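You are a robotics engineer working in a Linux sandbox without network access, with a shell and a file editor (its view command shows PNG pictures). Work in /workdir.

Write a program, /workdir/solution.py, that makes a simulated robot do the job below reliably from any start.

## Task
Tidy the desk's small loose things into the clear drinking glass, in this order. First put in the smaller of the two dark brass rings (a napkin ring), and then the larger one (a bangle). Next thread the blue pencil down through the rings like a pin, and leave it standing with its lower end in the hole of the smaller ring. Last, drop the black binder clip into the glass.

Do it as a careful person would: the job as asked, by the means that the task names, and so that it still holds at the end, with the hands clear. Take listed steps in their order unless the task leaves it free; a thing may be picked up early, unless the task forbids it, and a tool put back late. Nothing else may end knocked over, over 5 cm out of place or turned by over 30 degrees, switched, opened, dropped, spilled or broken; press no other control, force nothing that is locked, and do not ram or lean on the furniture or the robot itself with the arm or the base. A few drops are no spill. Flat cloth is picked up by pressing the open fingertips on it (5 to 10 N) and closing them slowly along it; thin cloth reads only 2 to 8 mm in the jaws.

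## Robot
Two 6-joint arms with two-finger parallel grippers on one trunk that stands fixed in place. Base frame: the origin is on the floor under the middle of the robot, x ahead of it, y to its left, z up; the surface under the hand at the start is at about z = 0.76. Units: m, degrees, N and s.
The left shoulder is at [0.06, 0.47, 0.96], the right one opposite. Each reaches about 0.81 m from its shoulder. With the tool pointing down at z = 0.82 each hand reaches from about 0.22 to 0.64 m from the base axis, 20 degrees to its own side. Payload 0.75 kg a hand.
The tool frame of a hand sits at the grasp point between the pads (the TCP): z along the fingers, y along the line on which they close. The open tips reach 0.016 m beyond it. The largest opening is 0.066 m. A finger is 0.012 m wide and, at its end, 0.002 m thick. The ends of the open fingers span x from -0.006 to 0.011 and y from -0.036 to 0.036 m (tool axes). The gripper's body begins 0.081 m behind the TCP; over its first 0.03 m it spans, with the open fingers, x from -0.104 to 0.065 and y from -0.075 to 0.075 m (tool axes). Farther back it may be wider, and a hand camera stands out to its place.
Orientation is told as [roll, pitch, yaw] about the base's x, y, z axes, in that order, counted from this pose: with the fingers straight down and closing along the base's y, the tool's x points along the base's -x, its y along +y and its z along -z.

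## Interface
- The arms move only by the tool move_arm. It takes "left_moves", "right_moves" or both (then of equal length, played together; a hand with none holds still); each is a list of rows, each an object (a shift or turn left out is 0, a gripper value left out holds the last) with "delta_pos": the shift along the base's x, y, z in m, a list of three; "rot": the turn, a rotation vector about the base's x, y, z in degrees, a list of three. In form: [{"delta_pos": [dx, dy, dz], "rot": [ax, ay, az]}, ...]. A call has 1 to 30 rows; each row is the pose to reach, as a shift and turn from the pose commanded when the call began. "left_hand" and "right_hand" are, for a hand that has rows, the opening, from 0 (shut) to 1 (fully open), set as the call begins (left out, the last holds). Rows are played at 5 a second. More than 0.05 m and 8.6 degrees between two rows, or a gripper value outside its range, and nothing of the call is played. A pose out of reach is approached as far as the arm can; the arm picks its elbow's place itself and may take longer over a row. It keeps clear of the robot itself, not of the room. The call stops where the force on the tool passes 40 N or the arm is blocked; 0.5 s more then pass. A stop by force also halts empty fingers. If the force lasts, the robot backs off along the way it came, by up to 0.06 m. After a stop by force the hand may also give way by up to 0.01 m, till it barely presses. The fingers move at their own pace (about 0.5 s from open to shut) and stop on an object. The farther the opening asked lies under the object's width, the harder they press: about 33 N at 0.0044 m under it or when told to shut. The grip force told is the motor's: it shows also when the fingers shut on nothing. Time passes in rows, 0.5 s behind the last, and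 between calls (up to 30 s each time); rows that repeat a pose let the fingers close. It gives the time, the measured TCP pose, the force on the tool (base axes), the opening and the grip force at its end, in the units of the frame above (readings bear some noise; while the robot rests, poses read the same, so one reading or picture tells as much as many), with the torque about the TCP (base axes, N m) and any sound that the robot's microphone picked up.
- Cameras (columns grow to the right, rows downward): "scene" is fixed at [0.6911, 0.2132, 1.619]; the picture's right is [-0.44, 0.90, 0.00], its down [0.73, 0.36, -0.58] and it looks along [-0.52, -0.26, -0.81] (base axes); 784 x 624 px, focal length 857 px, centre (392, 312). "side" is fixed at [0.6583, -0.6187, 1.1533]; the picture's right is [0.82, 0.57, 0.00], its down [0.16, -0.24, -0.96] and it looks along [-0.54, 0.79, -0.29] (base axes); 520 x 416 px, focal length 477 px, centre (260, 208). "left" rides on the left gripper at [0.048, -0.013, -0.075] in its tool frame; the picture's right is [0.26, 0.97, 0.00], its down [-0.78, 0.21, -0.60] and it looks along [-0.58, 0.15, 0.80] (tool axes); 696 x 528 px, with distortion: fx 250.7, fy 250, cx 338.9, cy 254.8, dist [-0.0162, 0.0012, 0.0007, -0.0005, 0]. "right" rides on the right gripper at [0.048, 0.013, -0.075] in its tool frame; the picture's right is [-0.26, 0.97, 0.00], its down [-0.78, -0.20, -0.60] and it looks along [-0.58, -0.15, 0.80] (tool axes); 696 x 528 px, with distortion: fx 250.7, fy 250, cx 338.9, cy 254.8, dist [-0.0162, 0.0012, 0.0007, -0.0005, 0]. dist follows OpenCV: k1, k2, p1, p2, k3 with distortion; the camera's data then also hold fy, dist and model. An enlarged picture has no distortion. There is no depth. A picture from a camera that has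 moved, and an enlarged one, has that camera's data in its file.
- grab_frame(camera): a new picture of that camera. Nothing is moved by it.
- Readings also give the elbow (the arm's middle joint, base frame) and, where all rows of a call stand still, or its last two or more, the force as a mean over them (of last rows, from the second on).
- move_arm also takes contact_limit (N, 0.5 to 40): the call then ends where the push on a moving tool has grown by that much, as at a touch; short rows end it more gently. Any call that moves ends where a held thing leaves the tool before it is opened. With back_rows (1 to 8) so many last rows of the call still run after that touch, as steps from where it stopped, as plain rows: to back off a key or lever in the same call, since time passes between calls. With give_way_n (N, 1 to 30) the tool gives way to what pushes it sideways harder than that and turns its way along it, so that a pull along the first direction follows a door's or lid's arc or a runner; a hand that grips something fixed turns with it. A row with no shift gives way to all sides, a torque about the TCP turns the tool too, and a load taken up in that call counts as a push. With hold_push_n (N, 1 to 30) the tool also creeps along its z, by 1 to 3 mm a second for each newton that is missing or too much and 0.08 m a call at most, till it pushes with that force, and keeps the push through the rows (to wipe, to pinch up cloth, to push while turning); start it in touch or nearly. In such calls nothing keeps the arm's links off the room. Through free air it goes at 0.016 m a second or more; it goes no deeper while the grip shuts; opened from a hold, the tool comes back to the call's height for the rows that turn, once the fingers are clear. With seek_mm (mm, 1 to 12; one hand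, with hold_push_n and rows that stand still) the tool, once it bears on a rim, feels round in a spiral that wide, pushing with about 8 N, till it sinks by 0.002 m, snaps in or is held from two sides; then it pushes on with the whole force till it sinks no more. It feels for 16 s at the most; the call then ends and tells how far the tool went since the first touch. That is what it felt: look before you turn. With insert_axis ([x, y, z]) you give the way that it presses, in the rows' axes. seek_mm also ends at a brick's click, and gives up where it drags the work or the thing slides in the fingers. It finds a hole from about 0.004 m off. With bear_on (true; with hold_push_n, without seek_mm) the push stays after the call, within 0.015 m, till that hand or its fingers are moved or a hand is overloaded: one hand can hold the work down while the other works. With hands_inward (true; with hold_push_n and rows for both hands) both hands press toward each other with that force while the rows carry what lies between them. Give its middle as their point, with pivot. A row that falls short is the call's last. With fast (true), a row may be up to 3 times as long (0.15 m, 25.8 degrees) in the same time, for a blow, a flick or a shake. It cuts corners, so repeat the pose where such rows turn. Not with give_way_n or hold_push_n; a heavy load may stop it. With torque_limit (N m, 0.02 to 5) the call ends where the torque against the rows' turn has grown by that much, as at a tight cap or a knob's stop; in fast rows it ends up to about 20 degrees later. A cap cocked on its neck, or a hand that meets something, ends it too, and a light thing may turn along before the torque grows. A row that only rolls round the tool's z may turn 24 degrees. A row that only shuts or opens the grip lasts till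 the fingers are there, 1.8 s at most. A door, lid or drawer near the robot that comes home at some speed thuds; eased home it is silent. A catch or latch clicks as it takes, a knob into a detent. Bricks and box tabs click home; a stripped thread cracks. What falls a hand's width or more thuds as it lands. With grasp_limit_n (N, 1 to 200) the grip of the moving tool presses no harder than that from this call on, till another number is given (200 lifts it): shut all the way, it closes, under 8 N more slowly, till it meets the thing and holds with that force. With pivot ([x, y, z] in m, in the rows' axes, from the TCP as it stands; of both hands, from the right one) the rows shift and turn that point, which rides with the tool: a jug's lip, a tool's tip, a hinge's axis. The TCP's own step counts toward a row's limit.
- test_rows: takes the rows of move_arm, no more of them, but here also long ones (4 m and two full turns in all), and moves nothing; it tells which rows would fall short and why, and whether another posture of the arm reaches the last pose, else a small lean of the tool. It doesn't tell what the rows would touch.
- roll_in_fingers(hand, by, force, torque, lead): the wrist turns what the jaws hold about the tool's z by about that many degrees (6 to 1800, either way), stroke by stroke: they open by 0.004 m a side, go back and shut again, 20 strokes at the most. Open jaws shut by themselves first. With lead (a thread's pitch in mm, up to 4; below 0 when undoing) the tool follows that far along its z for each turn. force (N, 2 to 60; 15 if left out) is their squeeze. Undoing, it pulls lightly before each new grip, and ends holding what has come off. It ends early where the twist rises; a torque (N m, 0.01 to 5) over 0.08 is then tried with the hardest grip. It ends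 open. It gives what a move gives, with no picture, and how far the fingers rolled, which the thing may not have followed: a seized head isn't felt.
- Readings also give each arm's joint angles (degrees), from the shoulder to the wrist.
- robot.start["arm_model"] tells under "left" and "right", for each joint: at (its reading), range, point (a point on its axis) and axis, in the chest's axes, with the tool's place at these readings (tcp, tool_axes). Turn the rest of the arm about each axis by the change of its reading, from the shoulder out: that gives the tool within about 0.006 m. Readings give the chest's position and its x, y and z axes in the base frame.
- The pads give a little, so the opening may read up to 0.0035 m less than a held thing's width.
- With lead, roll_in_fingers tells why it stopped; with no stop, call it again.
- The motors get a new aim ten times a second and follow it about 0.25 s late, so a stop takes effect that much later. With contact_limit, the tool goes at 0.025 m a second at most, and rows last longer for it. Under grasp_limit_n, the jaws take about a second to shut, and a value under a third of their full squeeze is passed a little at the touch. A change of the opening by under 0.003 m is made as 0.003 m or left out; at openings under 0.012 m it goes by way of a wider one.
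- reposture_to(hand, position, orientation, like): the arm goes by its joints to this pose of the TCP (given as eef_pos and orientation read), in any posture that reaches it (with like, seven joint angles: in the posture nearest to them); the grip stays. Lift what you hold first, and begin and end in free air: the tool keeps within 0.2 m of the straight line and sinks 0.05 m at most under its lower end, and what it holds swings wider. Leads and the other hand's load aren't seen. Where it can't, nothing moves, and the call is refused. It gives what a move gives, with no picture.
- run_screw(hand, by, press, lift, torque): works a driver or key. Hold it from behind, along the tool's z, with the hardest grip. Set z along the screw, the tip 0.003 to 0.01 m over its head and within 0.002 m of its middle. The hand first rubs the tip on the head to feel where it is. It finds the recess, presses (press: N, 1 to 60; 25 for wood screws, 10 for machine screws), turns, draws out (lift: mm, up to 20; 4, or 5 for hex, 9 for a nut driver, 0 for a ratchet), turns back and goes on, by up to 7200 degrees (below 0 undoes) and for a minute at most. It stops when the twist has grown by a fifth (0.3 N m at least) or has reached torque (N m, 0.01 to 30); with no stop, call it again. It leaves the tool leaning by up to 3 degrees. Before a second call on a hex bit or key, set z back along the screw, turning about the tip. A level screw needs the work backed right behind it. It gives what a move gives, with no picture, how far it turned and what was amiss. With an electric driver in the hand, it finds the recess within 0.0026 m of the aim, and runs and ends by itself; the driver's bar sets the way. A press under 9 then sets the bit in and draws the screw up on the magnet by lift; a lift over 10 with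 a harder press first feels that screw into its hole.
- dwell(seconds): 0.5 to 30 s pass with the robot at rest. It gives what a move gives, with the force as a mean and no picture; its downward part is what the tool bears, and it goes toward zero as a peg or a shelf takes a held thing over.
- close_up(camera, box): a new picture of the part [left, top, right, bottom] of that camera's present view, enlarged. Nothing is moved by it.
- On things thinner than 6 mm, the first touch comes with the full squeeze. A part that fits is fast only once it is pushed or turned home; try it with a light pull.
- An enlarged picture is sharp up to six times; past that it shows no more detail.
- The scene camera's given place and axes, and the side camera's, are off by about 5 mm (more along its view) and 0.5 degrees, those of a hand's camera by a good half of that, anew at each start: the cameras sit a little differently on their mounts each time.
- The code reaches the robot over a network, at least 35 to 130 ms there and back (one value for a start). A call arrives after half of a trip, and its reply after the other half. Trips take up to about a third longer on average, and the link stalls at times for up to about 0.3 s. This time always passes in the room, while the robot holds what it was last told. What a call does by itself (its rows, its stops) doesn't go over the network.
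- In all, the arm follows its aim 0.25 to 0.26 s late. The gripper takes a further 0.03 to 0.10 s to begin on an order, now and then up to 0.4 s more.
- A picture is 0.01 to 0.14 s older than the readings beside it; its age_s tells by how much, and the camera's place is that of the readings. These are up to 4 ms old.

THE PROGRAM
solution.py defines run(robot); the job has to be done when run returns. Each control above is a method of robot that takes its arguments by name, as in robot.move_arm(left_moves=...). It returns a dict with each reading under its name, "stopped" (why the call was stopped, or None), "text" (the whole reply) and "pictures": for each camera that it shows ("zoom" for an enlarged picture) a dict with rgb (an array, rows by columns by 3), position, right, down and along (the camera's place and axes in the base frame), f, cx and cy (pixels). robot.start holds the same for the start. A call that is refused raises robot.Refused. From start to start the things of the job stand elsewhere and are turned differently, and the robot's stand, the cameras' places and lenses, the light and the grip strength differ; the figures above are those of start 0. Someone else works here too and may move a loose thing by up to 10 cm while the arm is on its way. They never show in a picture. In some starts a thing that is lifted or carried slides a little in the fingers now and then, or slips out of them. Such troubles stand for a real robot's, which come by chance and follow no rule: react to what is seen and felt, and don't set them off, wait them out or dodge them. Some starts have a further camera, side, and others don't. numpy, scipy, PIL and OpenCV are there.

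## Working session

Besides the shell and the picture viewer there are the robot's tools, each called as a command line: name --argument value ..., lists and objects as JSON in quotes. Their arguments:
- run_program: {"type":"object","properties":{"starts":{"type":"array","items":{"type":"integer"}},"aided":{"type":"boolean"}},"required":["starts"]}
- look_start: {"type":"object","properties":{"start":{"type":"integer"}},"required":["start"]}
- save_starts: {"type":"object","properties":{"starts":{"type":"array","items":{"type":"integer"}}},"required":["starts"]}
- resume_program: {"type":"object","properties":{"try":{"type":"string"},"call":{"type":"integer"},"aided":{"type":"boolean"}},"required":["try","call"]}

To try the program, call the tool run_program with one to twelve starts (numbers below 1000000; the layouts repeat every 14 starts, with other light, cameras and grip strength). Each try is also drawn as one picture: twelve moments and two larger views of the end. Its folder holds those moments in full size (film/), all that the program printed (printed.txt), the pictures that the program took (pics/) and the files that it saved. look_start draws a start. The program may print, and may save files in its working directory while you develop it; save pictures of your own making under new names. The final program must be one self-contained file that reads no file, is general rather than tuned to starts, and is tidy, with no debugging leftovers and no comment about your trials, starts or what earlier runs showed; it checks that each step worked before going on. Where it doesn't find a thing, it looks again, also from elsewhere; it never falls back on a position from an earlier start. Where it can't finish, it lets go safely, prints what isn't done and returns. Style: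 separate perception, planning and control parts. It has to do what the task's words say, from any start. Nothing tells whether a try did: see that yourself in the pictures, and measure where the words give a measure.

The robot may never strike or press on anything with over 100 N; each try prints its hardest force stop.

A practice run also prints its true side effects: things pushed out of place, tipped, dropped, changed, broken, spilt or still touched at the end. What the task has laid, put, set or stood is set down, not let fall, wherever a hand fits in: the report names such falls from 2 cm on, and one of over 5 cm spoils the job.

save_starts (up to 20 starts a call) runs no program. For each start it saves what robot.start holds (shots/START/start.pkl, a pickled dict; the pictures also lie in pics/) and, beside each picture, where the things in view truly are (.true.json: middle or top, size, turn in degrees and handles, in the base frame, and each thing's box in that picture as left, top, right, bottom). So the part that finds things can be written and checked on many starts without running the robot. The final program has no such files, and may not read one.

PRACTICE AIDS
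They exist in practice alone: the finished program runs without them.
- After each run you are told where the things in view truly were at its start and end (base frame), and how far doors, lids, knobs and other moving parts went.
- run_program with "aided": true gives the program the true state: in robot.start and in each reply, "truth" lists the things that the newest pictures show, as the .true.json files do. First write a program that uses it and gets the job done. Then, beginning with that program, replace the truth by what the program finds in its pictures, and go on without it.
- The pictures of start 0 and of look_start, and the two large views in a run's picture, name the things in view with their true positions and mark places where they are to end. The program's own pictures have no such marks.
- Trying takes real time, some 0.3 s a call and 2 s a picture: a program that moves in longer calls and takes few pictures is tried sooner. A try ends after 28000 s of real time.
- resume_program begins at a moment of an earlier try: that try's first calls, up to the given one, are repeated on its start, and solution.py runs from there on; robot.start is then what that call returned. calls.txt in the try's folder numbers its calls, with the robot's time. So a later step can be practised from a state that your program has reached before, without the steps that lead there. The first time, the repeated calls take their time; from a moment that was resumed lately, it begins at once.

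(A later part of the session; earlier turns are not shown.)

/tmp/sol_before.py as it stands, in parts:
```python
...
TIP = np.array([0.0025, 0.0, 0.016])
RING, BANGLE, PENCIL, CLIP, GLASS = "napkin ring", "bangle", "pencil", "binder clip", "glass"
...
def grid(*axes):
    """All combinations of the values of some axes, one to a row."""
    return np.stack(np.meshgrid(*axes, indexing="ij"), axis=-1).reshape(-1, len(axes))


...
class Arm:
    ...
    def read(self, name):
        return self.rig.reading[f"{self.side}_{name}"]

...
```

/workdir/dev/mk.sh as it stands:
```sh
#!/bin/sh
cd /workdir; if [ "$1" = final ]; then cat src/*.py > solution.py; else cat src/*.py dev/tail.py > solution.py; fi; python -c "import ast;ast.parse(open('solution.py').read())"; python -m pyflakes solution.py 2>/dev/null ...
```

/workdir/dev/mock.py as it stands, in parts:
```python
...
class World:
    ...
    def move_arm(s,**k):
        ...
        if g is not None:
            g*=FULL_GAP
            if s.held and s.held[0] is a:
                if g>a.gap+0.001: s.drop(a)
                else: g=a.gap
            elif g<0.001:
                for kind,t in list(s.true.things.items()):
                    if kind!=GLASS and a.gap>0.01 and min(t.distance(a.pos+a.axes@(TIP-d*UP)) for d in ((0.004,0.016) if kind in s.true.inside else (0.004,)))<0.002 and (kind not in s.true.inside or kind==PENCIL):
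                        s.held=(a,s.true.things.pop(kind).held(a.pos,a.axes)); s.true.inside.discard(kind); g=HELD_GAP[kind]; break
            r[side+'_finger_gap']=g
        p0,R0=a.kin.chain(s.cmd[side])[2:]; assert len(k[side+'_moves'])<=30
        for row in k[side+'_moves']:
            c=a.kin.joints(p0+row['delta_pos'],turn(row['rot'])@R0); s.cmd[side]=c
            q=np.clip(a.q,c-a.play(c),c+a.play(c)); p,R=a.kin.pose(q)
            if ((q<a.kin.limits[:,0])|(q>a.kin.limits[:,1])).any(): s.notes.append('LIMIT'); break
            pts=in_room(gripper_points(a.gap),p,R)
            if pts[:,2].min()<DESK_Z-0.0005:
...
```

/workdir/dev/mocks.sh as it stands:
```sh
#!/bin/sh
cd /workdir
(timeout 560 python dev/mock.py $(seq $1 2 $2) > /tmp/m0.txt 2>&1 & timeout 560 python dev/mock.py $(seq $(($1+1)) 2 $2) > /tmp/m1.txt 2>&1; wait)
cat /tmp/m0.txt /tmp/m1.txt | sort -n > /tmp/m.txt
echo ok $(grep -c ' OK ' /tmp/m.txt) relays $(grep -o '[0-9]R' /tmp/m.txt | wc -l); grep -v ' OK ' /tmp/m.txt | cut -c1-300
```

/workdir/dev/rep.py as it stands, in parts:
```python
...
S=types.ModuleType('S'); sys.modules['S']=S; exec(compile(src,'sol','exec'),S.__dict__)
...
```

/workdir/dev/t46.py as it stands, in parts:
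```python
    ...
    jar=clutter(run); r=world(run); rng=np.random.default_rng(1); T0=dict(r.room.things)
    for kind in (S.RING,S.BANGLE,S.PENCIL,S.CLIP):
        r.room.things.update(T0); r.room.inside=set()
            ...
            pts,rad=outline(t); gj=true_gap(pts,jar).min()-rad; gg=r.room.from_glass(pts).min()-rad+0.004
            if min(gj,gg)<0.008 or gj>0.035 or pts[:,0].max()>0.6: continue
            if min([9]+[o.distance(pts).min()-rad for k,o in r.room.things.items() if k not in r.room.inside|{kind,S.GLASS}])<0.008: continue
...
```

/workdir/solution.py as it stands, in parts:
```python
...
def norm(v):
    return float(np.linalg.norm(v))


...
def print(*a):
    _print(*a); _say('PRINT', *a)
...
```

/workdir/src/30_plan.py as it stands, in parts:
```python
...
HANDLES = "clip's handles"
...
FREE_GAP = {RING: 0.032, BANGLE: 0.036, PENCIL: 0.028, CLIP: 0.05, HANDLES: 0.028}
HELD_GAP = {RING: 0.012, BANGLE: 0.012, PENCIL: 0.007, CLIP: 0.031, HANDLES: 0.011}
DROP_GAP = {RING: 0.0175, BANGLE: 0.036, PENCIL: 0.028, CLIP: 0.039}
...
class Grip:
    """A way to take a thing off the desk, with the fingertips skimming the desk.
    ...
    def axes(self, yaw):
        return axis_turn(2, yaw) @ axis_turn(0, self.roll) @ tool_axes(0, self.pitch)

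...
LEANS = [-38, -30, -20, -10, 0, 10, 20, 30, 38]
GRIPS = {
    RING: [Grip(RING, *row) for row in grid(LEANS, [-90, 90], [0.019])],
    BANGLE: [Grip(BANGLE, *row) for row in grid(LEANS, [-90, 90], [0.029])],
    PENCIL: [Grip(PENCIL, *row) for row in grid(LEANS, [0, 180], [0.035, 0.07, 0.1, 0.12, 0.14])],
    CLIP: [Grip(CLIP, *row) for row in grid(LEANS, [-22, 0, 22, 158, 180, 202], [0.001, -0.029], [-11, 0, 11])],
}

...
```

```bash
cd /workdir; grep -v "   low\|trim\|align\|TEXT" runs/046_start0/log.txt | cut -c1-200 | sed -n 88,112p; ls runs/046_start0/pics | head -40 | tr '\n' ' '; cat dev/zs.py; sed -n 140,215p src/20_things.py
```

```text
 192.2 glance [] -> None 
 198.1 travel [right [ 0.4707 -0.1388  0.8859] yaw 40 p -10 0.0280] -> None | [ 0.4695 -0.1397  0.8851] gap 0.0281 F [3. 3. 5.]
 198.1   pic 21 right call 136
 198.1 thing [right binder clip] -> <binder [ 0.4562 -0.1255  0.766 ] [-0.48 -0.88  0.  ] s0.69> 
 199.9   pic 22 right call 138
 199.9 thing [right binder clip] -> <binder [ 0.4587 -0.1233  0.766 ] [-0.57 -0.82  0.  ] s0.40> 
 199.9   pic 23 scene call 139
 199.9 glass_moved [] -> False 
 206.7 feel [] -> [ 0.445  -0.1449  0.777 ] | [ 0.4449 -0.1451  0.7772] gap 0.0281 F [-11.  -9.  -2.]
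 211.2 grip [0.0000] -> None | [ 0.4457 -0.1459  0.7782] gap 0.0133 F [-12. -10.  -1.]
 212.4 take [Pick(right G(binder p-10 r202 b-0.029 l0) yaw -320 c4.6 relay None)] -> None | [ 0.4453 -0.1455  0.8043] gap 0.0133 F [ 1.  1. -9.]
 212.4   TRUE binder clip [0.455, -0.145, 0.796] 123.0 0
 212.4   pic 24 right call 153
 219.1 travel [right [ 0.3594 -0.1739  0.8175] yaw 8 p -10] -> None | [ 0.358  -0.1747  0.8177] gap 0.0132 F [2. 2. 5.]
 227.6 feel [] -> [ 0.3587 -0.174   0.7776] | [ 0.3588 -0.1739  0.7778] gap 0.0132 F [ 1.  1. -0.]
 232.1 grip [0.0280] -> None | [ 0.36   -0.1749  0.778 ] gap 0.0282 F [8. 6. 0.]
 233.5 set_down [Pose([ 0.3594 -0.1739  0.7775] yaw 8 p -10 cinf)] -> None 
 238.0 travel [right [ 0.3  -0.42  1.06] yaw 0 p 0] -> None | [ 0.3    -0.4206  1.0631] gap 0.0282 F [13.  3.  5.]
 238.0   TRUE binder clip [0.37, -0.177, 0.768] 99.0 0
 238.0   pic 25 scene call 174
 238.0 glass_moved [] -> False 
 238.0 glance [] -> None 
 238.0 PRINT OK G(binder p-10 r202 b-0.029 l0) gap 0.0133 want <binder [ 0.38  -0.16   0.766] [-0.87 -0.5  -0.  ] s0.00> -150 true ([0.37, -0.177, 0.768], 99.0, 0)
 246.8 travel [right [ 0.3126 -0.1635  0.8807] yaw 164 p -20 0.0280] -> None | [ 0.3104 -0.1648  0.8814] gap 0.0282 F [1. 0. 6.]
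 246.8   pic 26 right call 177
000_left.json 000_left.png 000_right.json 000_right.png 000_scene.json 000_scene.png 000_side.json 000_side.png 003_scene.json 003_scene.png 004_left.json 004_left.png 005_right.json 005_right.png 008_scene.json 008_scene.png 009_left.json 009_left.png 010_right.json 010_right.png 020_right.json 020_right.png 022_right.json 022_right.png 026_scene.json 026_scene.png 030_right.json 030_right.png 032_right.json 032_right.png 035_right.json 035_right.png 037_right.json 037_right.png 038_scene.json 038_scene.png 056_right.json 056_right.png 080_scene.json 080_scene.png import sys,cv2,numpy as np
ims=[]
for a in sys.argv[1:]:
    run,n=a.split(':'); import glob
    f=glob.glob(f'/workdir/runs/{run}/pics/{n}_*.png')[0]; im=cv2.imread(f).astype(float)
    im=np.clip(im*110/np.median(im),0,255).astype(np.uint8); k=400/max(im.shape[:2]); im=cv2.resize(im,None,fx=k,fy=k,interpolation=cv2.INTER_AREA)
    o=np.zeros((400,400,3),np.uint8); o[:im.shape[0],:im.shape[1]]=im; cv2.putText(o,run[-2:]+':'+n,(4,18),0,0.6,(0,255,255),2); ims.append(o)
while len(ims)%3: ims.append(0*ims[0])
cv2.imwrite('/workdir/v/a.png',np.vstack([np.hstack(ims[i:i+3]) for i in range(0,len(ims),3)]))
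    black = blackness(patch)
    return (patch.blur(black, 0.006) - patch.blur(black, 0.02)) * patch.seen


CLIP_BODY = np.array([[x, y, z] for y in (-0.016, 0.016)
                      for x, z in ((-0.0105, -0.006), (0.011, -0.006), (-0.006, 0.0095), (0.011, -0.002))])
CLIP_WIRE = np.array([[0.017, -0.005], [0.036, -0.0057], [0.040, -0.003],
                      [0.040, 0.003], [0.036, 0.0057], [0.017, 0.005]])


def clip_outline(ray):
    """Points and tangents round the clip's body as seen along a ray, and along its handles; all in its own axes."""
    flat = CLIP_BODY[:, :2] - CLIP_BODY[:, 2:] * ray[:2] / ray[2]
    hull = cv2.convexHull(flat.astype(np.float32))[:, 0]
    curves = []
    for corners, count, height in ((np.vstack([hull, hull[:1]]), 40, 0.0), (CLIP_WIRE, 24, -0.002)):
        run = np.r_[0, np.cumsum(np.linalg.norm(np.diff(corners, axis=0), axis=1))]
        marks = np.linspace(0, run[-1], count + 1)
        path = np.column_stack([np.interp(marks, run, corners[:, 0]), np.interp(marks, run, corners[:, 1]),
                                np.full(count + 1, height)])
        curves += [(path[1:] + path[:-1]) / 2, unit(np.diff(path, axis=0))]
    return curves


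def fit_clip(view, guess):
    """Fit the outline of the clip's body and the wire of its handles about a place on the desk."""
    patch = Patch(view, guess, 0.065, np.clip(0.8 * view.grain(guess), 0.0004, 0.001))
    fine = [patch.blur(image, 0.0005) for image in (patch.light, patch.redness)]
    light, redness = (patch.blur(image, 0.0009) for image in (patch.light, patch.redness))
    black = blackness(patch)
    width = max(0.002, 2 * view.grain(guess))

    def score(rows):
        scores = np.zeros(len(rows))
        for yaw in np.unique(rows[:, 2]):
            chosen, frame = rows[:, 2] == yaw, axis_turn(2, yaw)
            centres = (guess + rows[chosen] * [1, 1, 0])[:, None]
            body, body_way, wire, wire_way = (c @ frame.T for c in clip_outline((guess - view.position) @ frame))
            cells = across(patch, centres + body, body_way, [0.0018, -0.0018, 0.004, -0.005])
            bright, red, dark = (lookup(image, cells) for image in (light, redness, black))
            seen = lookup(patch.seen, cells).min(axis=0) > 0.99
            edge = share(soft(red[1] - red[0] + 0.5 * np.clip(bright[1] - bright[0], -0.1, 0.15), 0.1), seen, 0.8)
            solid = share(dark[2] - dark[3], seen, 0.8)
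            line = share(*line_strength(patch, fine, across(patch, centres + wire, wire_way, [-width, 0, width])), 0.7)
            scores[chosen] = np.cbrt(np.maximum(edge, 0) * np.maximum(solid, 0) * line)
        return scores

    rough = grid(np.arange(-4, 5) * 0.0017, np.arange(-4, 5) * 0.0017, np.arange(0, 360, 7.5))
    best, value = climb(score, rough, [0.0008, 0.0008, 3.0], (2, 2))
    return Thing(CLIP, guess + best * [1, 1, 0], heading(best[2]), value)


def blueness(patch):
    """How much bluer than grey, and than what lies round it, each place of a patch is."""
    redness = patch.blur(patch.redness, 0.001)
    size = int(0.016 / patch.step) | 1
    around = cv2.morphologyEx(redness, cv2.MORPH_CLOSE, np.ones((size, size)))
    return (np.minimum(around, 0) - redness) * patch.seen


def silhouette(patch):
    """How much each place of a patch looks like an upright blue stick against the light: dark, and not red."""
    light, redness = (patch.blur(image, 0.001) for image in (patch.light, patch.redness))
    beside = cv2.morphologyEx(light, cv2.MORPH_CLOSE, np.ones((1, int(0.016 / patch.step) | 1)))
    return 0.15 * soft(beside - light, 0.4) * (redness < 0) * patch.seen


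def blue_line(patch, blue, slants):
    """The straight line through the most blue of a patch, at one of some slants to its columns: a point and a way."""
    rows, columns = np.nonzero(blue > max(0.12, 0.35 * blue.max()))
    if len(rows) * patch.step ** 2 < 0.00008:
        return None
    cells = np.column_stack([columns, rows]).astype(float)
    normals = heading(slants)[:, :2]
    offsets = np.round(cells[::len(cells) // 1500 + 1] @ normals.T * patch.step / 0.002).astype(int)
    votes = np.stack([np.bincount(column - offsets.min(), minlength=np.ptp(offsets) + 1) for column in offsets.T])
```

```bash
cd /workdir; ls runs/046_start0/pics/*right.png | xargs -n1 basename | tr '\n' ' '; grep -v "   low\|trim\|align\|TEXT" runs/046_start0/log.txt | cut -c1-200 | sed -n 80,88p; python dev/zs.py $(ls runs/046_start0/pics/*right.png | xargs -n1 basename | cut -c1-3 | sed -n '7,8p;10,14p;16,17p' | sed 's/^/046_start0:/')
```

```text
000_right.png 005_right.png 010_right.png 020_right.png 022_right.png 030_right.png 032_right.png 035_right.png 037_right.png 056_right.png 083_right.png 086_right.png 099_right.png 126_right.png 128_right.png 131_right.png 133_right.png 155_right.png 157_right.png 173_right.png 199_right.png 201_right.png 220_right.png  184.8 grip [0.0000] -> None | [ 0.4494 -0.1594  0.7886] gap 0.0000 F [-1.  0. -2.]
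 186.1 grip [0.0280] -> None | [ 0.4494 -0.1596  0.7885] gap 0.0281 F [-2. -1. -2.]
 186.1 take !! Trouble the fingers missed the binder clip 
 186.1 PRINT BAD G(binder p30 r158 b-0.029 l-11) the fingers missed the binder clip
 192.2 travel [right [ 0.3  -0.42  1.06] yaw 0 p 0] -> None | [ 0.3012 -0.4206  1.0611] gap 0.0281 F [12.  3.  4.]
 192.2   TRUE binder clip [0.451, -0.141, 0.768] 151.0 0
 192.2   pic 20 scene call 133
 192.2 glass_moved [] -> False 
 192.2 glance [] -> None 
```

View /workdir/v/a.png

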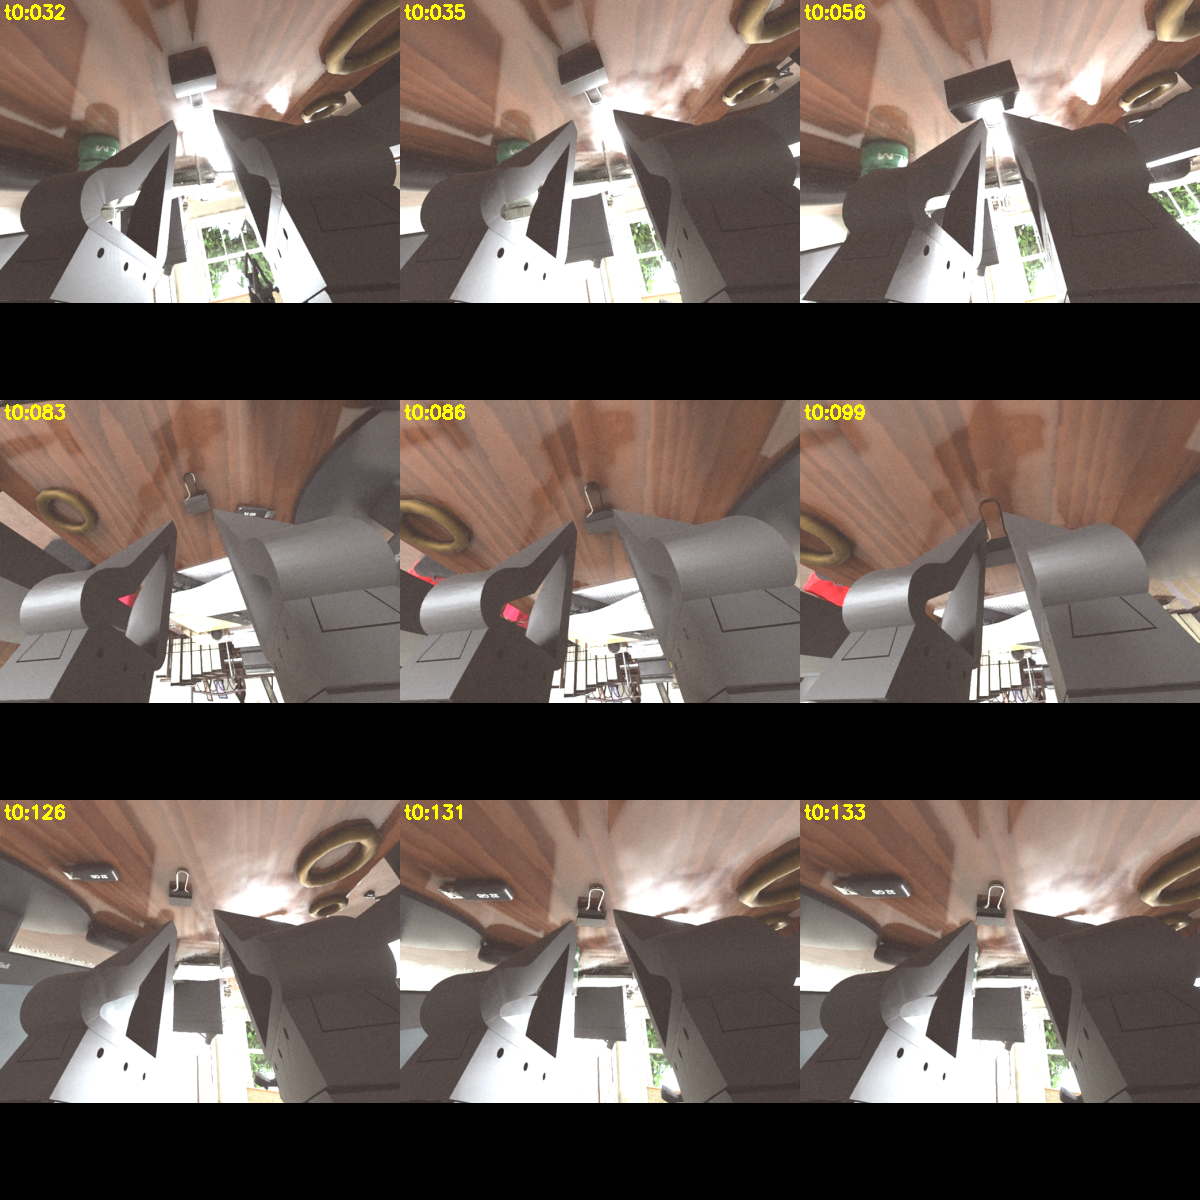

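```bash
cd /workdir; python - <<'E'
p='src/30_plan.py'; s=open(p).read()
old='''    CLIP: [Grip(CLIP, *row) for row in grid(LEANS, [-22, 0, 22, 158, 180, 202], [0.001, -0.029], [-11, 0, 11])],
'''
new='''    CLIP: [Grip(CLIP, *row) for row in grid(LEANS, CLIP_ROUNDS, [0.001], [-11, 0, 11])]
    + [Grip(CLIP, *row) for row in grid(LEANS, CLIP_ROUNDS, [-0.029])],
'''
assert old in s
s=s.replace(old,new).replace("GRIPS = {\n","CLIP_ROUNDS = [-22, 0, 22, 158, 180, 202]\nGRIPS = {\n").replace("HANDLES: 0.011}","HANDLES: 0.013}")
open(p,'w').write(s)
p='dev/t46.py'; s=open(p).read()
s=s.replace("for kind in (S.RING,S.BANGLE,S.PENCIL,S.CLIP):","for kind in (S.CLIP,):").replace("gj>0.035","gj>0.022")
open(p,'w').write(s)
p='dev/mock.py'; s=open(p).read()
s=s.replace("g=HELD_GAP[kind]; break","g=HELD_GAP[HANDLES if kind==CLIP and (a.pos+a.axes@TIP-t.point)@t.way>0.017 else kind]; break")
open(p,'w').write(s)
E
cd dev; (timeout 560 python t46.py 16 044_start84 044_start86 044_start82 > /tmp/a.txt 2>&1 & timeout 560 python t46.py 16 044_start81 044_start83 044_start85 > /tmp/b.txt 2>&1; wait); cat /tmp/a.txt /tmp/b.txt | sed -E 's/ at [0-9] \[[^]]*\]//g' | awk '{for(i=1;i<=NF;i++) if($i=="jar"){j=$(i+1);break}; if(j<6||$0~/dles/) print}' | cut -c1-170; cat /tmp/a.txt /tmp/b.txt | wc -l
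```

```text
84 bind at [0.506 0.016] gap  20  69 | l dles p30 r180 l0 cost 23 jar 13 glass 37 known 3 | body: cost 63 jar 7 glass 3 known 0
84 bind at [ 0.509 -0.001] gap  11  66 | l dles p-38 r22 l0 cost 46 jar 25 glass 6 known 15 | body: cost 61 jar 13 glass 3 known 0
84 bind at [ 0.49  -0.009] gap  18  55 | r clip p20 r22 l11 cost 83 jar 0 glass 4 known 0
84 bind at [ 0.497 -0.053] gap  10  74 | r clip p-38 r0 l0 cost 10 jar 2 glass 63 known 0
84 bind at [ 0.547 -0.088] gap  18 114 | r clip p-10 r0 l-11 cost 18 jar 3 glass 27 known 6
84 bind at [0.516 0.019] gap  19  58 | r clip p30 r158 l11 cost 88 jar -16 glass 8 known -26
86 bind at [ 0.485 -0.019] gap  21  49 | r dles p-30 r0 l0 cost 14 jar 23 glass 50 known 10 | body: cost 24 jar 9 glass 37 known 0
86 bind at [ 0.539 -0.08 ] gap  15 120 | r dles p-30 r-22 l0 cost 17 jar 22 glass 40 known 10 | body: cost 23 jar 2 glass 74 known 0
86 bind at [ 0.567 -0.076] gap  17 151 | r clip p30 r0 l0 cost 14 jar -0 glass 87 known 0
86 bind at [ 0.549 -0.085] gap  17 144 | r dles p20 r180 l0 cost 11 jar 39 glass 83 known 25 | body: cost 11 jar 10 glass 81 known 8
86 bind at [ 0.494 -0.043] gap  12  78 | r dles p-30 r22 l0 cost 14 jar 18 glass 85 known 16 | body: cost 74 jar -1 glass 71 known -16
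86 bind at [ 0.495 -0.01 ] gap  10  42 | r clip p10 r-22 l-11 cost 27 jar 3 glass 26 known 0
82 bind at [0.486 0.09 ] gap  21 107 | r dles p-38 r0 l0 cost 13 jar 27 glass 39 known 17 | body: cost 22 jar 8 glass 20 known 0
81 bind at [0.507 0.037] gap   8 129 | l dles p20 r180 l0 cost 12 jar 25 glass 31 known 16 | body: cost 21 jar 7 glass 52 known 0
83 bind at [0.582 0.067] gap  21 176 | l dles p30 r158 l0 cost 17 jar 29 glass 109 known 21 | body: cost 17 jar 14 glass 79 known 8
80
```

```bash
cd /workdir; sh dev/mk.sh final; sh dev/mocks.sh 0 13; cut -c1-200 /tmp/m.txt
```

```text
ok 14 relays 10
0 OK 210 clut 0.02  glass 0.021  na2 moved glas [ 0.38 -0.05] 'glass-moved' na2 ba0 pe6 bi5 slip bind 'binder clip-slipped'
1 OK 123 clut 0.029  glass 0.03  na2 ba1 moved penc [0.4  0.19] pe2 bi7
2 OK 184 clut 0.016  glass 0.021  na2 moved glas [0.34 0.02] 'glass-moved' na8 ba0 pe4 bi17
3 OK 208 clut 0.02  glass 0.037  na7 moved glas [0.32 0.08] 'glass-moved' na3 ba0 pe3 bi21R bi6
4 OK 162 clut 0.007 take glass 0.016  na7 moved bind [ 0.49 -0.06] ba1 slip bang 'bangle-slipped' ba7 pe13 bi19R slip bind 've was stopped: slipped' bi13
5 OK 236 clut 0.041  glass 0.028  na5 moved bind [ 0.58 -0.05] slip napk 'napkin ring-slipped' na9 ba0 slip bang 'bangle-slipped' ba0 slip bang 'bangle-slipped' ba3 slip bang 'bangle-slipped' ba3 pe1 
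6 OK 186 clut 0.049  glass 0.027  na4 moved penc [0.24 0.18] ba0 pe5 bi5
7 OK 243 clut 0.012  glass 0.022  na3 moved glas [ 0.46 -0.03] 'glass-moved' na2 slip napk 'napkin ring-slipped' na4 ba0 pe20R pe5 'glass is not where it was; trying agai' bi5
8 OK 199 clut 0.047  glass 0.039  na2 moved bind [ 0.4  -0.06] ba2 pe3 bi11R bi5
9 OK 258 clut 0.041  glass 0.021  na2 slip napk 'napkin ring-slipped' na2 slip napk 'napkin ring-slipped' na7 moved penc [0.32 0.18] ba0 pe1 bi9
10 OK 176 clut 0.044  glass 0.026  na2 moved bind [ 0.43 -0.09] ba1 pe2 bi8
11 OK 246 clut 0.032  glass 0.023  na2 moved napk [ 0.33 -0.  ] 'napkin ring-moved' na7 ba0 pe11R pe2 bi10R bi3
12 OK 195 clut 0.054  glass 0.022  na4 moved bind [0.39 0.  ] ba0 pe3 bi12R bi3
13 OK 270 clut 0.042  glass 0.007 approach<take na2 moved glas [ 0.4 -0. ] 'glass-moved' na2 slip napk 'napkin ring-slipped' na12 ba1 pe3 slip penc 'pencil-slipped' pe4 slip penc 'pencil-slipped' pe5 
```

run_program --starts '[84,87,88,89,90,91]'

```text
start 84: the program ran to its end; ended at 332 s after 224 calls; force stops 0; side effects: none; picture: runs/047_start84/film.png
truly, at the start (base frame, m): napkin ring middle [0.239, -0.02, 0.766], turned 6.0 degrees; tumbler middle [0.391, 0.005, 0.806], turned 66.0 degrees; brass bangle middle [0.275, -0.122, 0.766], turned 121.0 degrees; pencil middle [0.239, 0.182, 0.764], turned 73.0 degrees; binder clip middle [0.484, -0.068, 0.768], turned 14.0 degrees; monitor middle [0.7, -0.215, 0.975], turned -88.0 degrees; lid middle [0.575, 0.03, 0.844], turned -90.0 degrees; lid middle [0.54, -0.03, 0.799], turned -90.0 degrees; usb stick middle [0.54, -0.2, 0.764], turned -20.0 degrees; vitamin bottle middle [0.575, 0.03, 0.804], turned -90.0 degrees; balm jar middle [0.54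, -0.03, 0.781], turned -90.0 degrees; letter middle [0.41, -0.445, 0.787], its own corners [[0.273, -0.368, 0.79], [0.301, -0.555, 0.77], [0.547, -0.522, 0.789], [0.518, -0.335, 0.766]], 100% lying open; stapled manual middle [0.425, -0.41, 0.763], turned -82.0 degrees; lid middle [0.67, 0.09, 0.879], turned -90.0 degrees
truly, at the end (base frame, m): napkin ring middle [0.385, -0.003, 0.778], turned 114.0 degrees; tumbler middle [0.387, -0.002, 0.806], turned 65.0 degrees; brass bangle middle [0.387, -0.002, 0.849], turned -134.0 degrees; pencil middle [0.367, 0.006, 0.852], turned -28.0 degrees; binder clip middle [0.402, -0.016, 0.799], turned -140.0 degrees; letter middle [0.41, -0.445, 0.787], its own corners [[0.273, -0.368, 0.79], [0.301, -0.555, 0.77], [0.547, -0.522, 0.789], [0.518, -0.335, 0.766]], 100% lying open; stapled manual middle [0.425, -0.41, 0.763], turned -82.0 degrees; keyboard middle [0.445, -0.525, 0.778], turned -52.0 degrees; file folder middle [0.47, 0.35, 0.764], turned -30.0 degrees; file folder middle [0.51, 0.326, 0.781], turned 14.0 degrees; keyboard enter key middle [0.486, -0.572, 0.786], slid to -0.0 (shut 0.0, open 0.003); stapled report middle [0.5, 0.32, 0.773], turned -70.0 degrees; letter middle [0.55, 0.32, 0.803], its own corners [[0.374, 0.313, 0.803], [0.512, 0.148, 0.803], [0.726, 0.327, 0.803], [0.587, 0.492, 0.803]], 100% lying open; stapled report middle [0.54, 0.32, 0.79], turned -30.0 degrees; file folder middle [0.55, 0.302, 0.798], turned 58.0 degrees; keyboard print key middle [0.551, -0.563, 0.786], slid to -0.0 (shut 0.0, open 0.003)
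truly, parts that move: keyboard enter key slides from 0 (shut) to 3 (open) mm: -0 at the start, -0 to -0 on the way, -0 at the end; keyboard print key slides from 0 (shut) to 3 (open) mm: -0 at the start, -0 to -0 on the way, -0 at the end; computer backup key slides from 0 (shut) to 3 (open) mm: -0 at the start, -0 to -0 on the way, -0 at the end; disc tray slides from 0 (shut) to 140 (open) mm: 0 at the start, 0 to 0 on the way, 0 at the end

start 87: the program ran to its end; ended at 443 s after 296 calls; force stops 0; side effects: none; picture: runs/047_start87/film.png
truly, at the start (base frame, m): napkin ring middle [0.337, -0.112, 0.766], turned -177.0 degrees; tumbler middle [0.396, 0.072, 0.806], turned 77.0 degrees; brass bangle middle [0.422, -0.054, 0.766], turned -98.0 degrees; pencil middle [0.272, 0.172, 0.764], turned -104.0 degrees; binder clip middle [0.53, 0.008, 0.768], turned -166.0 degrees; lid middle [0.575, 0.13, 0.844], turned -90.0 degrees; lid middle [0.54, 0.07, 0.799], turned -90.0 degrees; balm jar middle [0.54, 0.07, 0.781], turned -90.0 degrees; vitamin bottle middle [0.575, 0.13, 0.804], turned -90.0 degrees; lid middle [0.67, 0.19, 0.879], turned -90.0 degrees; letter middle [0.41, -0.345, 0.787], its own corners [[0.273, -0.268, 0.79], [0.301, -0.455, 0.77], [0.547, -0.422, 0.789], [0.518, -0.235, 0.766]], 100% lying open; stapled manual middle [0.425, -0.31, 0.763], turned -82.0 degrees; usb stick middle [0.54, -0.1, 0.764], turned -20.0 degrees; ink bottle middle [0.67, 0.19, 0.821], turned -90.0 degrees; file folder middle [0.55, 0.402, 0.798], turned 58.0 degrees; monitor middle [0.7, -0.115, 0.975], turned -88.0 degrees
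truly, at the end (base frame, m): napkin ring middle [0.398, 0.074, 0.778], turned 111.0 degrees; tumbler middle [0.397, 0.072, 0.806], turned 78.0 degrees; brass bangle middle [0.397, 0.072, 0.834], turned 128.0 degrees; pencil middle [0.37, 0.067, 0.848], turned 23.0 degrees; binder clip middle [0.405, 0.072, 0.799], turned -107.0 degrees; letter middle [0.41, -0.345, 0.787], its own corners [[0.273, -0.268, 0.79], [0.301, -0.455, 0.77], [0.547, -0.422, 0.789], [0.518, -0.235, 0.766]], 100% lying open; keyboard middle [0.445, -0.425, 0.778], turned -52.0 degrees; keyboard enter key middle [0.486, -0.472, 0.786], slid to -0.0 (shut 0.0, open 0.003); stapled manual middle [0.425, -0.31, 0.763], turned -82.0 degrees; legal pad middle [0.37, -0.58, 0.763], turned 10.0 degrees; file folder middle [0.47, 0.45, 0.764], turned -30.0 degrees; file folder middle [0.51, 0.426, 0.781], turned 14.0 degrees; stapled report middle [0.5, 0.42, 0.773], turned -70.0 degrees; letter middle [0.55, 0.42, 0.803], its own corners [[0.374, 0.413, 0.803], [0.512, 0.248, 0.803], [0.726, 0.427, 0.803], [0.587, 0.592, 0.803]], 100% lying open; stapled report middle [0.54, 0.42, 0.79], turned -30.0 degrees; file folder middle [0.55, 0.402, 0.798], turned 58.0 degrees
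truly, parts that move: monitor power key slides from 0 (shut) to 3 (open) mm: -0 at the start, -0 to -0 on the way, -0 at the end; keyboard enter key slides from 0 (shut) to 3 (open) mm: -0 at the start, -0 to -0 on the way, -0 at the end; keyboard print key slides from 0 (shut) to 3 (open) mm: -0 at the start, -0 to -0 on the way, -0 at the end; computer eject key slides from 0 (shut) to 3 (open) mm: -0 at the start, -0 to -0 on the way, -0 at the end
the binder clip is not where it was

start 88: the program ran to its end; ended at 505 s after 333 calls; force stops 0; side effects: none; picture: runs/047_start88/film.png
truly, at the start (base frame, m): napkin ring middle [0.333, -0.12, 0.766], turned -119.0 degrees; tumbler middle [0.33, 0.1, 0.806], turned -90.0 degrees; brass bangle middle [0.37, -0.009, 0.766], turned -115.0 degrees; pencil middle [0.314, 0.17, 0.764], turned 174.0 degrees; binder clip middle [0.472, -0.007, 0.768], turned 180.0 degrees; lid middle [0.575, 0.13, 0.844], turned -90.0 degrees; lid middle [0.54, 0.07, 0.799], turned -90.0 degrees; balm jar middle [0.54, 0.07, 0.781], turned -90.0 degrees; letter middle [0.41, -0.345, 0.787], its own corners [[0.273, -0.268, 0.79], [0.301, -0.455, 0.77], [0.547, -0.422, 0.789], [0.518, -0.235, 0.766]], 100% lying open; vitamin bottle middle [0.575, 0.13, 0.804], turned -90.0 degrees; stapled manual middle [0.425, -0.31, 0.763], turned -82.0 degrees; monitor middle [0.7, -0.115, 0.975], turned -88.0 degrees; usb stick middle [0.54, -0.1, 0.764], turned -20.0 degrees; lid middle [0.67, 0.19, 0.879], turned -90.0 degrees
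truly, at the end (base frame, m): napkin ring middle [0.33, 0.099, 0.778], turned -87.0 degrees; tumbler middle [0.33, 0.1, 0.806], turned -91.0 degrees; brass bangle middle [0.33, 0.1, 0.848], turned 121.0 degrees; pencil middle [0.318, 0.113, 0.853], turned -64.0 degrees; binder clip middle [0.339, 0.107, 0.794], turned -40.0 degrees; letter middle [0.41, -0.345, 0.787], its own corners [[0.273, -0.268, 0.79], [0.301, -0.455, 0.77], [0.547, -0.422, 0.789], [0.518, -0.235, 0.766]], 100% lying open; keyboard middle [0.445, -0.425, 0.778], turned -52.0 degrees; keyboard enter key middle [0.486, -0.472, 0.786], slid to -0.0 (shut 0.0, open 0.003); file folder middle [0.47, 0.45, 0.764], turned -30.0 degrees; stapled manual middle [0.425, -0.31, 0.763], turned -82.0 degrees; legal pad middle [0.37, -0.58, 0.763], turned 10.0 degrees; file folder middle [0.51, 0.426, 0.781], turned 14.0 degrees; stapled report middle [0.5, 0.42, 0.773], turned -70.0 degrees; letter middle [0.55, 0.42, 0.803], its own corners [[0.374, 0.413, 0.803], [0.512, 0.248, 0.803], [0.726, 0.427, 0.803], [0.587, 0.592, 0.803]], 100% lying open; stapled report middle [0.54, 0.42, 0.79], turned -30.0 degrees; file folder middle [0.55, 0.402, 0.798], turned 58.0 degrees
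truly, parts that move: monitor power key slides from 0 (shut) to 3 (open) mm: -0 at the start, -0 to -0 on the way, -0 at the end; keyboard enter key slides from 0 (shut) to 3 (open) mm: -0 at the start, -0 to -0 on the way, -0 at the end; keyboard print key slides from 0 (shut) to 3 (open) mm: -0 at the start, -0 to -0 on the way, -0 at the end
the binder clip has moved

start 89: the program ran to its end; ended at 388 s after 272 calls; force stops 0; side effects: none; picture: runs/047_start89/film.png
truly, at the start (base frame, m): napkin ring middle [0.394, -0.091, 0.766], turned -115.0 degrees; tumbler middle [0.43, 0.0, 0.806], turned -90.0 degrees; brass bangle middle [0.506, -0.208, 0.766], turned 35.0 degrees; pencil middle [0.392, 0.098, 0.764], turned -30.0 degrees; binder clip middle [0.512, -0.068, 0.768], turned 87.0 degrees; lid middle [0.675, 0.03, 0.844], turned -90.0 degrees
truly, at the end (base frame, m): napkin ring middle [0.432, -0.002, 0.778], turned -9.0 degrees; tumbler middle [0.43, 0.0, 0.806], turned -90.0 degrees; brass bangle middle [0.43, 0.0, 0.833], turned -37.0 degrees; pencil middle [0.414, 0.023, 0.846], turned -55.0 degrees; binder clip middle [0.442, -0.008, 0.797], turned -138.0 degrees; letter middle [0.51, -0.445, 0.787], its own corners [[0.373, -0.368, 0.79], [0.401, -0.555, 0.77], [0.647, -0.522, 0.789], [0.618, -0.335, 0.766]], 100% lying open; stapled manual middle [0.525, -0.41, 0.763], turned -82.0 degrees; keyboard middle [0.545, -0.525, 0.778], turned -52.0 degrees; file folder middle [0.57, 0.35, 0.764], turned -30.0 degrees; keyboard enter key middle [0.585, -0.572, 0.786], slid to -0.0 (shut 0.0, open 0.003); legal pad middle [0.47, -0.68, 0.763], turned 10.0 degrees; file folder middle [0.61, 0.326, 0.781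], turned 14.0 degrees; stapled report middle [0.6, 0.32, 0.773], turned -70.0 degrees; computer backup key middle [0.637, 0.695, 0.95], slid to -0.0 (shut 0.0, open 0.003)
truly, parts that move: keyboard enter key slides from 0 (shut) to 3 (open) mm: -0 at the start, -0 to -0 on the way, -0 at the end; computer eject key slides from 0 (shut) to 3 (open) mm: -0 at the start, -0 to -0 on the way, -0 at the end; computer backup key slides from 0 (shut) to 3 (open) mm: -0 at the start, -0 to -0 on the way, -0 at the end

start 90: the program ran to its end; ended at 339 s after 232 calls; force stops 0; side effects: none; picture: runs/047_start90/film.png
truly, at the start (base frame, m): napkin ring middle [0.244, -0.13, 0.766], turned -100.0 degrees; tumbler middle [0.329, 0.085, 0.806], turned -99.0 degrees; brass bangle middle [0.447, -0.111, 0.766], turned -78.0 degrees; pencil middle [0.247, 0.237, 0.764], turned -82.0 degrees; binder clip middle [0.405, 0.052, 0.768], turned 3.0 degrees; lid middle [0.575, 0.13, 0.844], turned -90.0 degrees; lid middle [0.54, 0.07, 0.799], turned -90.0 degrees; balm jar middle [0.54, 0.07, 0.781], turned -90.0 degrees; vitamin bottle middle [0.575, 0.13, 0.804], turned -90.0 degrees; lid middle [0.67, 0.19, 0.879], turned -90.0 degrees; letter middle [0.41, -0.345, 0.787], its own corners [[0.273, -0.268, 0.79], [0.301, -0.455, 0.77], [0.547, -0.422, 0.789], [0.518, -0.235, 0.766]], 100% lying open; stapled manual middle [0.425, -0.31, 0.763], turned -82.0 degrees; usb stick middle [0.54, -0.1, 0.764], turned -20.0 degrees; ink bottle middle [0.67, 0.19, 0.821], turned -90.0 degrees; file folder middle [0.55, 0.402, 0.798], turned 58.0 degrees; stapled report middle [0.5, 0.42, 0.773], turned -70.0 degrees
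truly, at the end (base frame, m): napkin ring middle [0.329, 0.077, 0.778], turned 18.0 degrees; tumbler middle [0.33, 0.084, 0.806], turned -100.0 degrees; brass bangle middle [0.331, 0.084, 0.833], turned 127.0 degrees; pencil middle [0.315, 0.107, 0.845], turned -68.0 degrees; binder clip middle [0.331, 0.083, 0.808], turned 96.0 degrees; letter middle [0.41, -0.345, 0.787], its own corners [[0.273, -0.268, 0.79], [0.301, -0.455, 0.77], [0.547, -0.422, 0.789], [0.518, -0.235, 0.766]], 100% lying open; keyboard middle [0.445, -0.425, 0.778], turned -52.0 degrees; keyboard enter key middle [0.486, -0.472, 0.786], slid to -0.0 (shut 0.0, open 0.003); file folder middle [0.47, 0.45, 0.764], turned -30.0 degrees; stapled manual middle [0.425, -0.31, 0.763], turned -82.0 degrees; legal pad middle [0.37, -0.58, 0.763], turned 10.0 degrees; file folder middle [0.51, 0.426, 0.781], turned 14.0 degrees; stapled report middle [0.5, 0.42, 0.773], turned -70.0 degrees; letter middle [0.55, 0.42, 0.803], its own corners [[0.374, 0.413, 0.803], [0.512, 0.248, 0.803], [0.726, 0.427, 0.803], [0.587, 0.592, 0.803]], 100% lying open; stapled report middle [0.54, 0.42, 0.79], turned -30.0 degrees; file folder middle [0.55, 0.402, 0.798], turned 58.0 degrees
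truly, parts that move: monitor power key slides from 0 (shut) to 3 (open) mm: -0 at the start, -0 to -0 on the way, -0 at the end; keyboard enter key slides from 0 (shut) to 3 (open) mm: -0 at the start, -0 to -0 on the way, -0 at the end; keyboard print key slides from 0 (shut) to 3 (open) mm: -0 at the start, -0 to -0 on the way, -0 at the end; keyboard sleep key slides from 0 (shut) to 3 (open) mm: -0 at the start, -0 to -0 on the way, -0 at the end

start 91: the program ran to its end; ended at 395 s after 268 calls; force stops 0; side effects: none; picture: runs/047_start91/film.png
truly, at the start (base frame, m): napkin ring middle [0.383, -0.157, 0.766], turned -100.0 degrees; tumbler middle [0.368, -0.033, 0.806], turned 45.0 degrees; brass bangle middle [0.516, -0.162, 0.766], turned 43.0 degrees; pencil middle [0.536, 0.057, 0.764], turned 154.0 degrees; binder clip middle [0.617, -0.15, 0.768], turned -51.0 degrees; letter middle [0.51, -0.495, 0.787], its own corners [[0.373, -0.418, 0.79], [0.401, -0.605, 0.77], [0.647, -0.572, 0.789], [0.618, -0.385, 0.766]], 100% lying open
truly, at the end (base frame, m): napkin ring middle [0.367, -0.036, 0.778], turned 121.0 degrees; tumbler middle [0.368, -0.033, 0.806], turned 46.0 degrees; brass bangle middle [0.369, -0.034, 0.835], turned 169.0 degrees; pencil middle [0.365, -0.004, 0.846], turned -94.0 degrees; binder clip middle [0.371, -0.041, 0.8], turned -139.0 degrees; letter middle [0.51, -0.495, 0.787], its own corners [[0.373, -0.418, 0.79], [0.401, -0.605, 0.77], [0.647, -0.572, 0.789], [0.618, -0.385, 0.766]], 100% lying open; stapled manual middle [0.525, -0.46, 0.763], turned -82.0 degrees; keyboard middle [0.545, -0.575, 0.778], turned -52.0 degrees; computer backup key middle [0.637, 0.645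, 0.95], slid to -0.0 (shut 0.0, open 0.003); file folder middle [0.57, 0.3, 0.764], turned -30.0 degrees; keyboard enter key middle [0.585, -0.622, 0.786], slid to -0.0 (shut 0.0, open 0.003); file folder middle [0.61, 0.276, 0.781], turned 14.0 degrees; stapled report middle [0.6, 0.27, 0.773], turned -70.0 degrees
truly, parts that move: keyboard enter key slides from 0 (shut) to 3 (open) mm: -0 at the start, -0 to -0 on the way, -0 at the end; computer eject key slides from 0 (shut) to 3 (open) mm: -0 at the start, -0 to -0 on the way, -0 at the end; computer backup key slides from 0 (shut) to 3 (open) mm: -0 at the start, -0 to -0 on the way, -0 at the end
```

```bash
cd /workdir; md5sum solution.py; cp -r src bak/src_run047; cp solution.py bak/solution_run047.py; cat > dev/tip.py <<'E'
import sys,numpy as np
for a in sys.argv[1:]:
    n,rx,ry,px,py,pz,t=map(float,a.split(','))
    lean=np.arccos(min((pz-0.7725)/0.086,1)); tip=np.array([px,py])+0.086*np.sin(lean)*np.array([np.cos(np.radians(t)),np.sin(np.radians(t))])
    print(int(n),'lean %.0f'%np.degrees(lean),'tip-ring %.4f'%np.linalg.norm(tip-[rx,ry]))
E
python dev/tip.py 84,.385,-.003,.367,.006,.852,-28 87,.398,.074,.37,.067,.848,23 88,.33,.099,.318,.113,.853,-64 89,.432,-.002,.414,.023,.846,-55 90,.329,.077,.315,.107,.845,-68 91,.367,-.036,.365,-.004,.846,-94; ls runs/047_start84/film; for s in 84 87 88 89 90 91; do echo $s; cat runs/047_start$s/printed.txt; done
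```

```text
68517506fac5dcc823a6aab4494a4b93  solution.py
84 lean 22 tip-ring 0.0127
87 lean 29 tip-ring 0.0134
88 lean 21 tip-ring 0.0133
89 lean 31 tip-ring 0.0139
90 lean 33 tip-ring 0.0133
91 lean 31 tip-ring 0.0135
00_0s.png
01_47s.png
02_62s.png
03_86s.png
04_103s.png
05_118s.png
06_144s.png
07_174s.png
08_196s.png
09_249s.png
10_290s.png
11_332s.png
84
87
the binder clip is not where it was
88
the binder clip has moved
89
90
91
```

View /workdir/runs/047_start84/film.png

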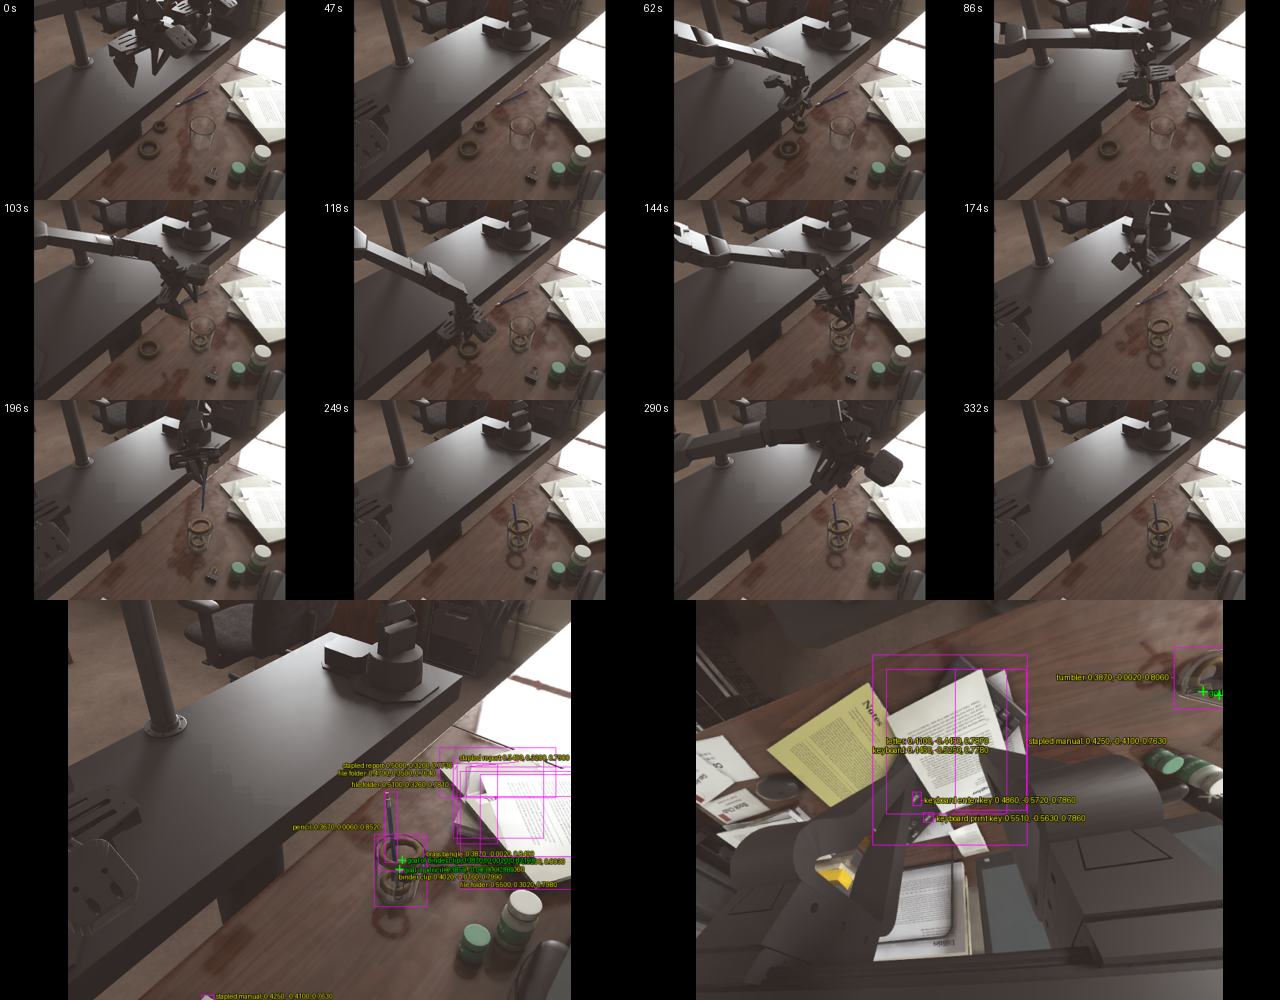

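```bash
cd /workdir; ls runs/047_start84 runs/047_start84/pics | tr '\n' ' ' | sed 's/[0-9]*_[a-z]*\.json //g'; echo; ls runs/047_start88/pics | grep png | tr '\n' ' '; python dev/zs.py $(ls runs/047_start84/pics/*zoom.png | xargs -n1 basename | cut -c1-3 | tail -3 | sed 's/^/047_start84:/') $(ls runs/047_start88/pics/*zoom.png | xargs -n1 basename | cut -c1-3 | tail -3 | sed 's/^/047_start88:/')
```

```text
runs/047_start84: calls.txt film film.png pics printed.txt solution.py  runs/047_start84/pics: 000_left.png 000_right.png 000_scene.png 000_side.png 003_scene.png 004_left.png 005_right.png 008_scene.png 009_left.png 010_right.png 017_scene.png 022_right.png 024_right.png 025_scene.png 046_right.png 048_right.png 051_right.png 065_zoom.png 066_zoom.png 070_scene.png 074_right.png 076_right.png 077_scene.png 097_right.png 099_right.png 104_right.png 119_zoom.png 120_zoom.png 124_scene.png 128_left.png 130_left.png 132_left.png 133_scene.png 152_zoom.png 153_zoom.png 156_zoom.png 157_zoom.png 161_zoom.png 162_zoom.png 172_zoom.png 173_zoom.png 183_zoom.png 184_zoom.png 192_zoom.png 193_zoom.png 196_scene.png 197_zoom.png 201_right.png 203_right.png 204_scene.png 225_right.png 227_right.png 232_right.png 244_scene.png 247_zoom.png 248_zoom.png 
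000_left.png 000_right.png 000_scene.png 000_side.png 003_scene.png 004_left.png 005_right.png 008_scene.png 009_left.png 010_right.png 017_scene.png 022_left.png 025_left.png 026_scene.png 045_left.png 048_left.png 051_left.png 067_zoom.png 068_zoom.png 072_scene.png 076_right.png 078_right.png 079_scene.png 096_right.png 098_right.png 103_right.png 109_right.png 122_zoom.png 123_zoom.png 126_scene.png 131_left.png 133_left.png 135_left.png 136_scene.png 158_zoom.png 159_zoom.png 163_zoom.png 164_zoom.png 168_zoom.png 169_zoom.png 172_zoom.png 173_zoom.png 183_zoom.png 184_zoom.png 191_zoom.png 192_zoom.png 199_zoom.png 200_zoom.png 204_scene.png 205_zoom.png 209_right.png 211_right.png 212_scene.png 249_scene.png 250_zoom.png 253_right.png 255_right.png 259_scene.png 260_zoom.png 263_right.png 265_right.png 267_scene.png 304_scene.png 305_zoom.png 308_right.png 310_right.png 311_scene.png 331_right.png 333_right.png 337_right.png 342_right.png 347_right.png 359_scene.png 362_zoom.png 363_zoom.png 
```

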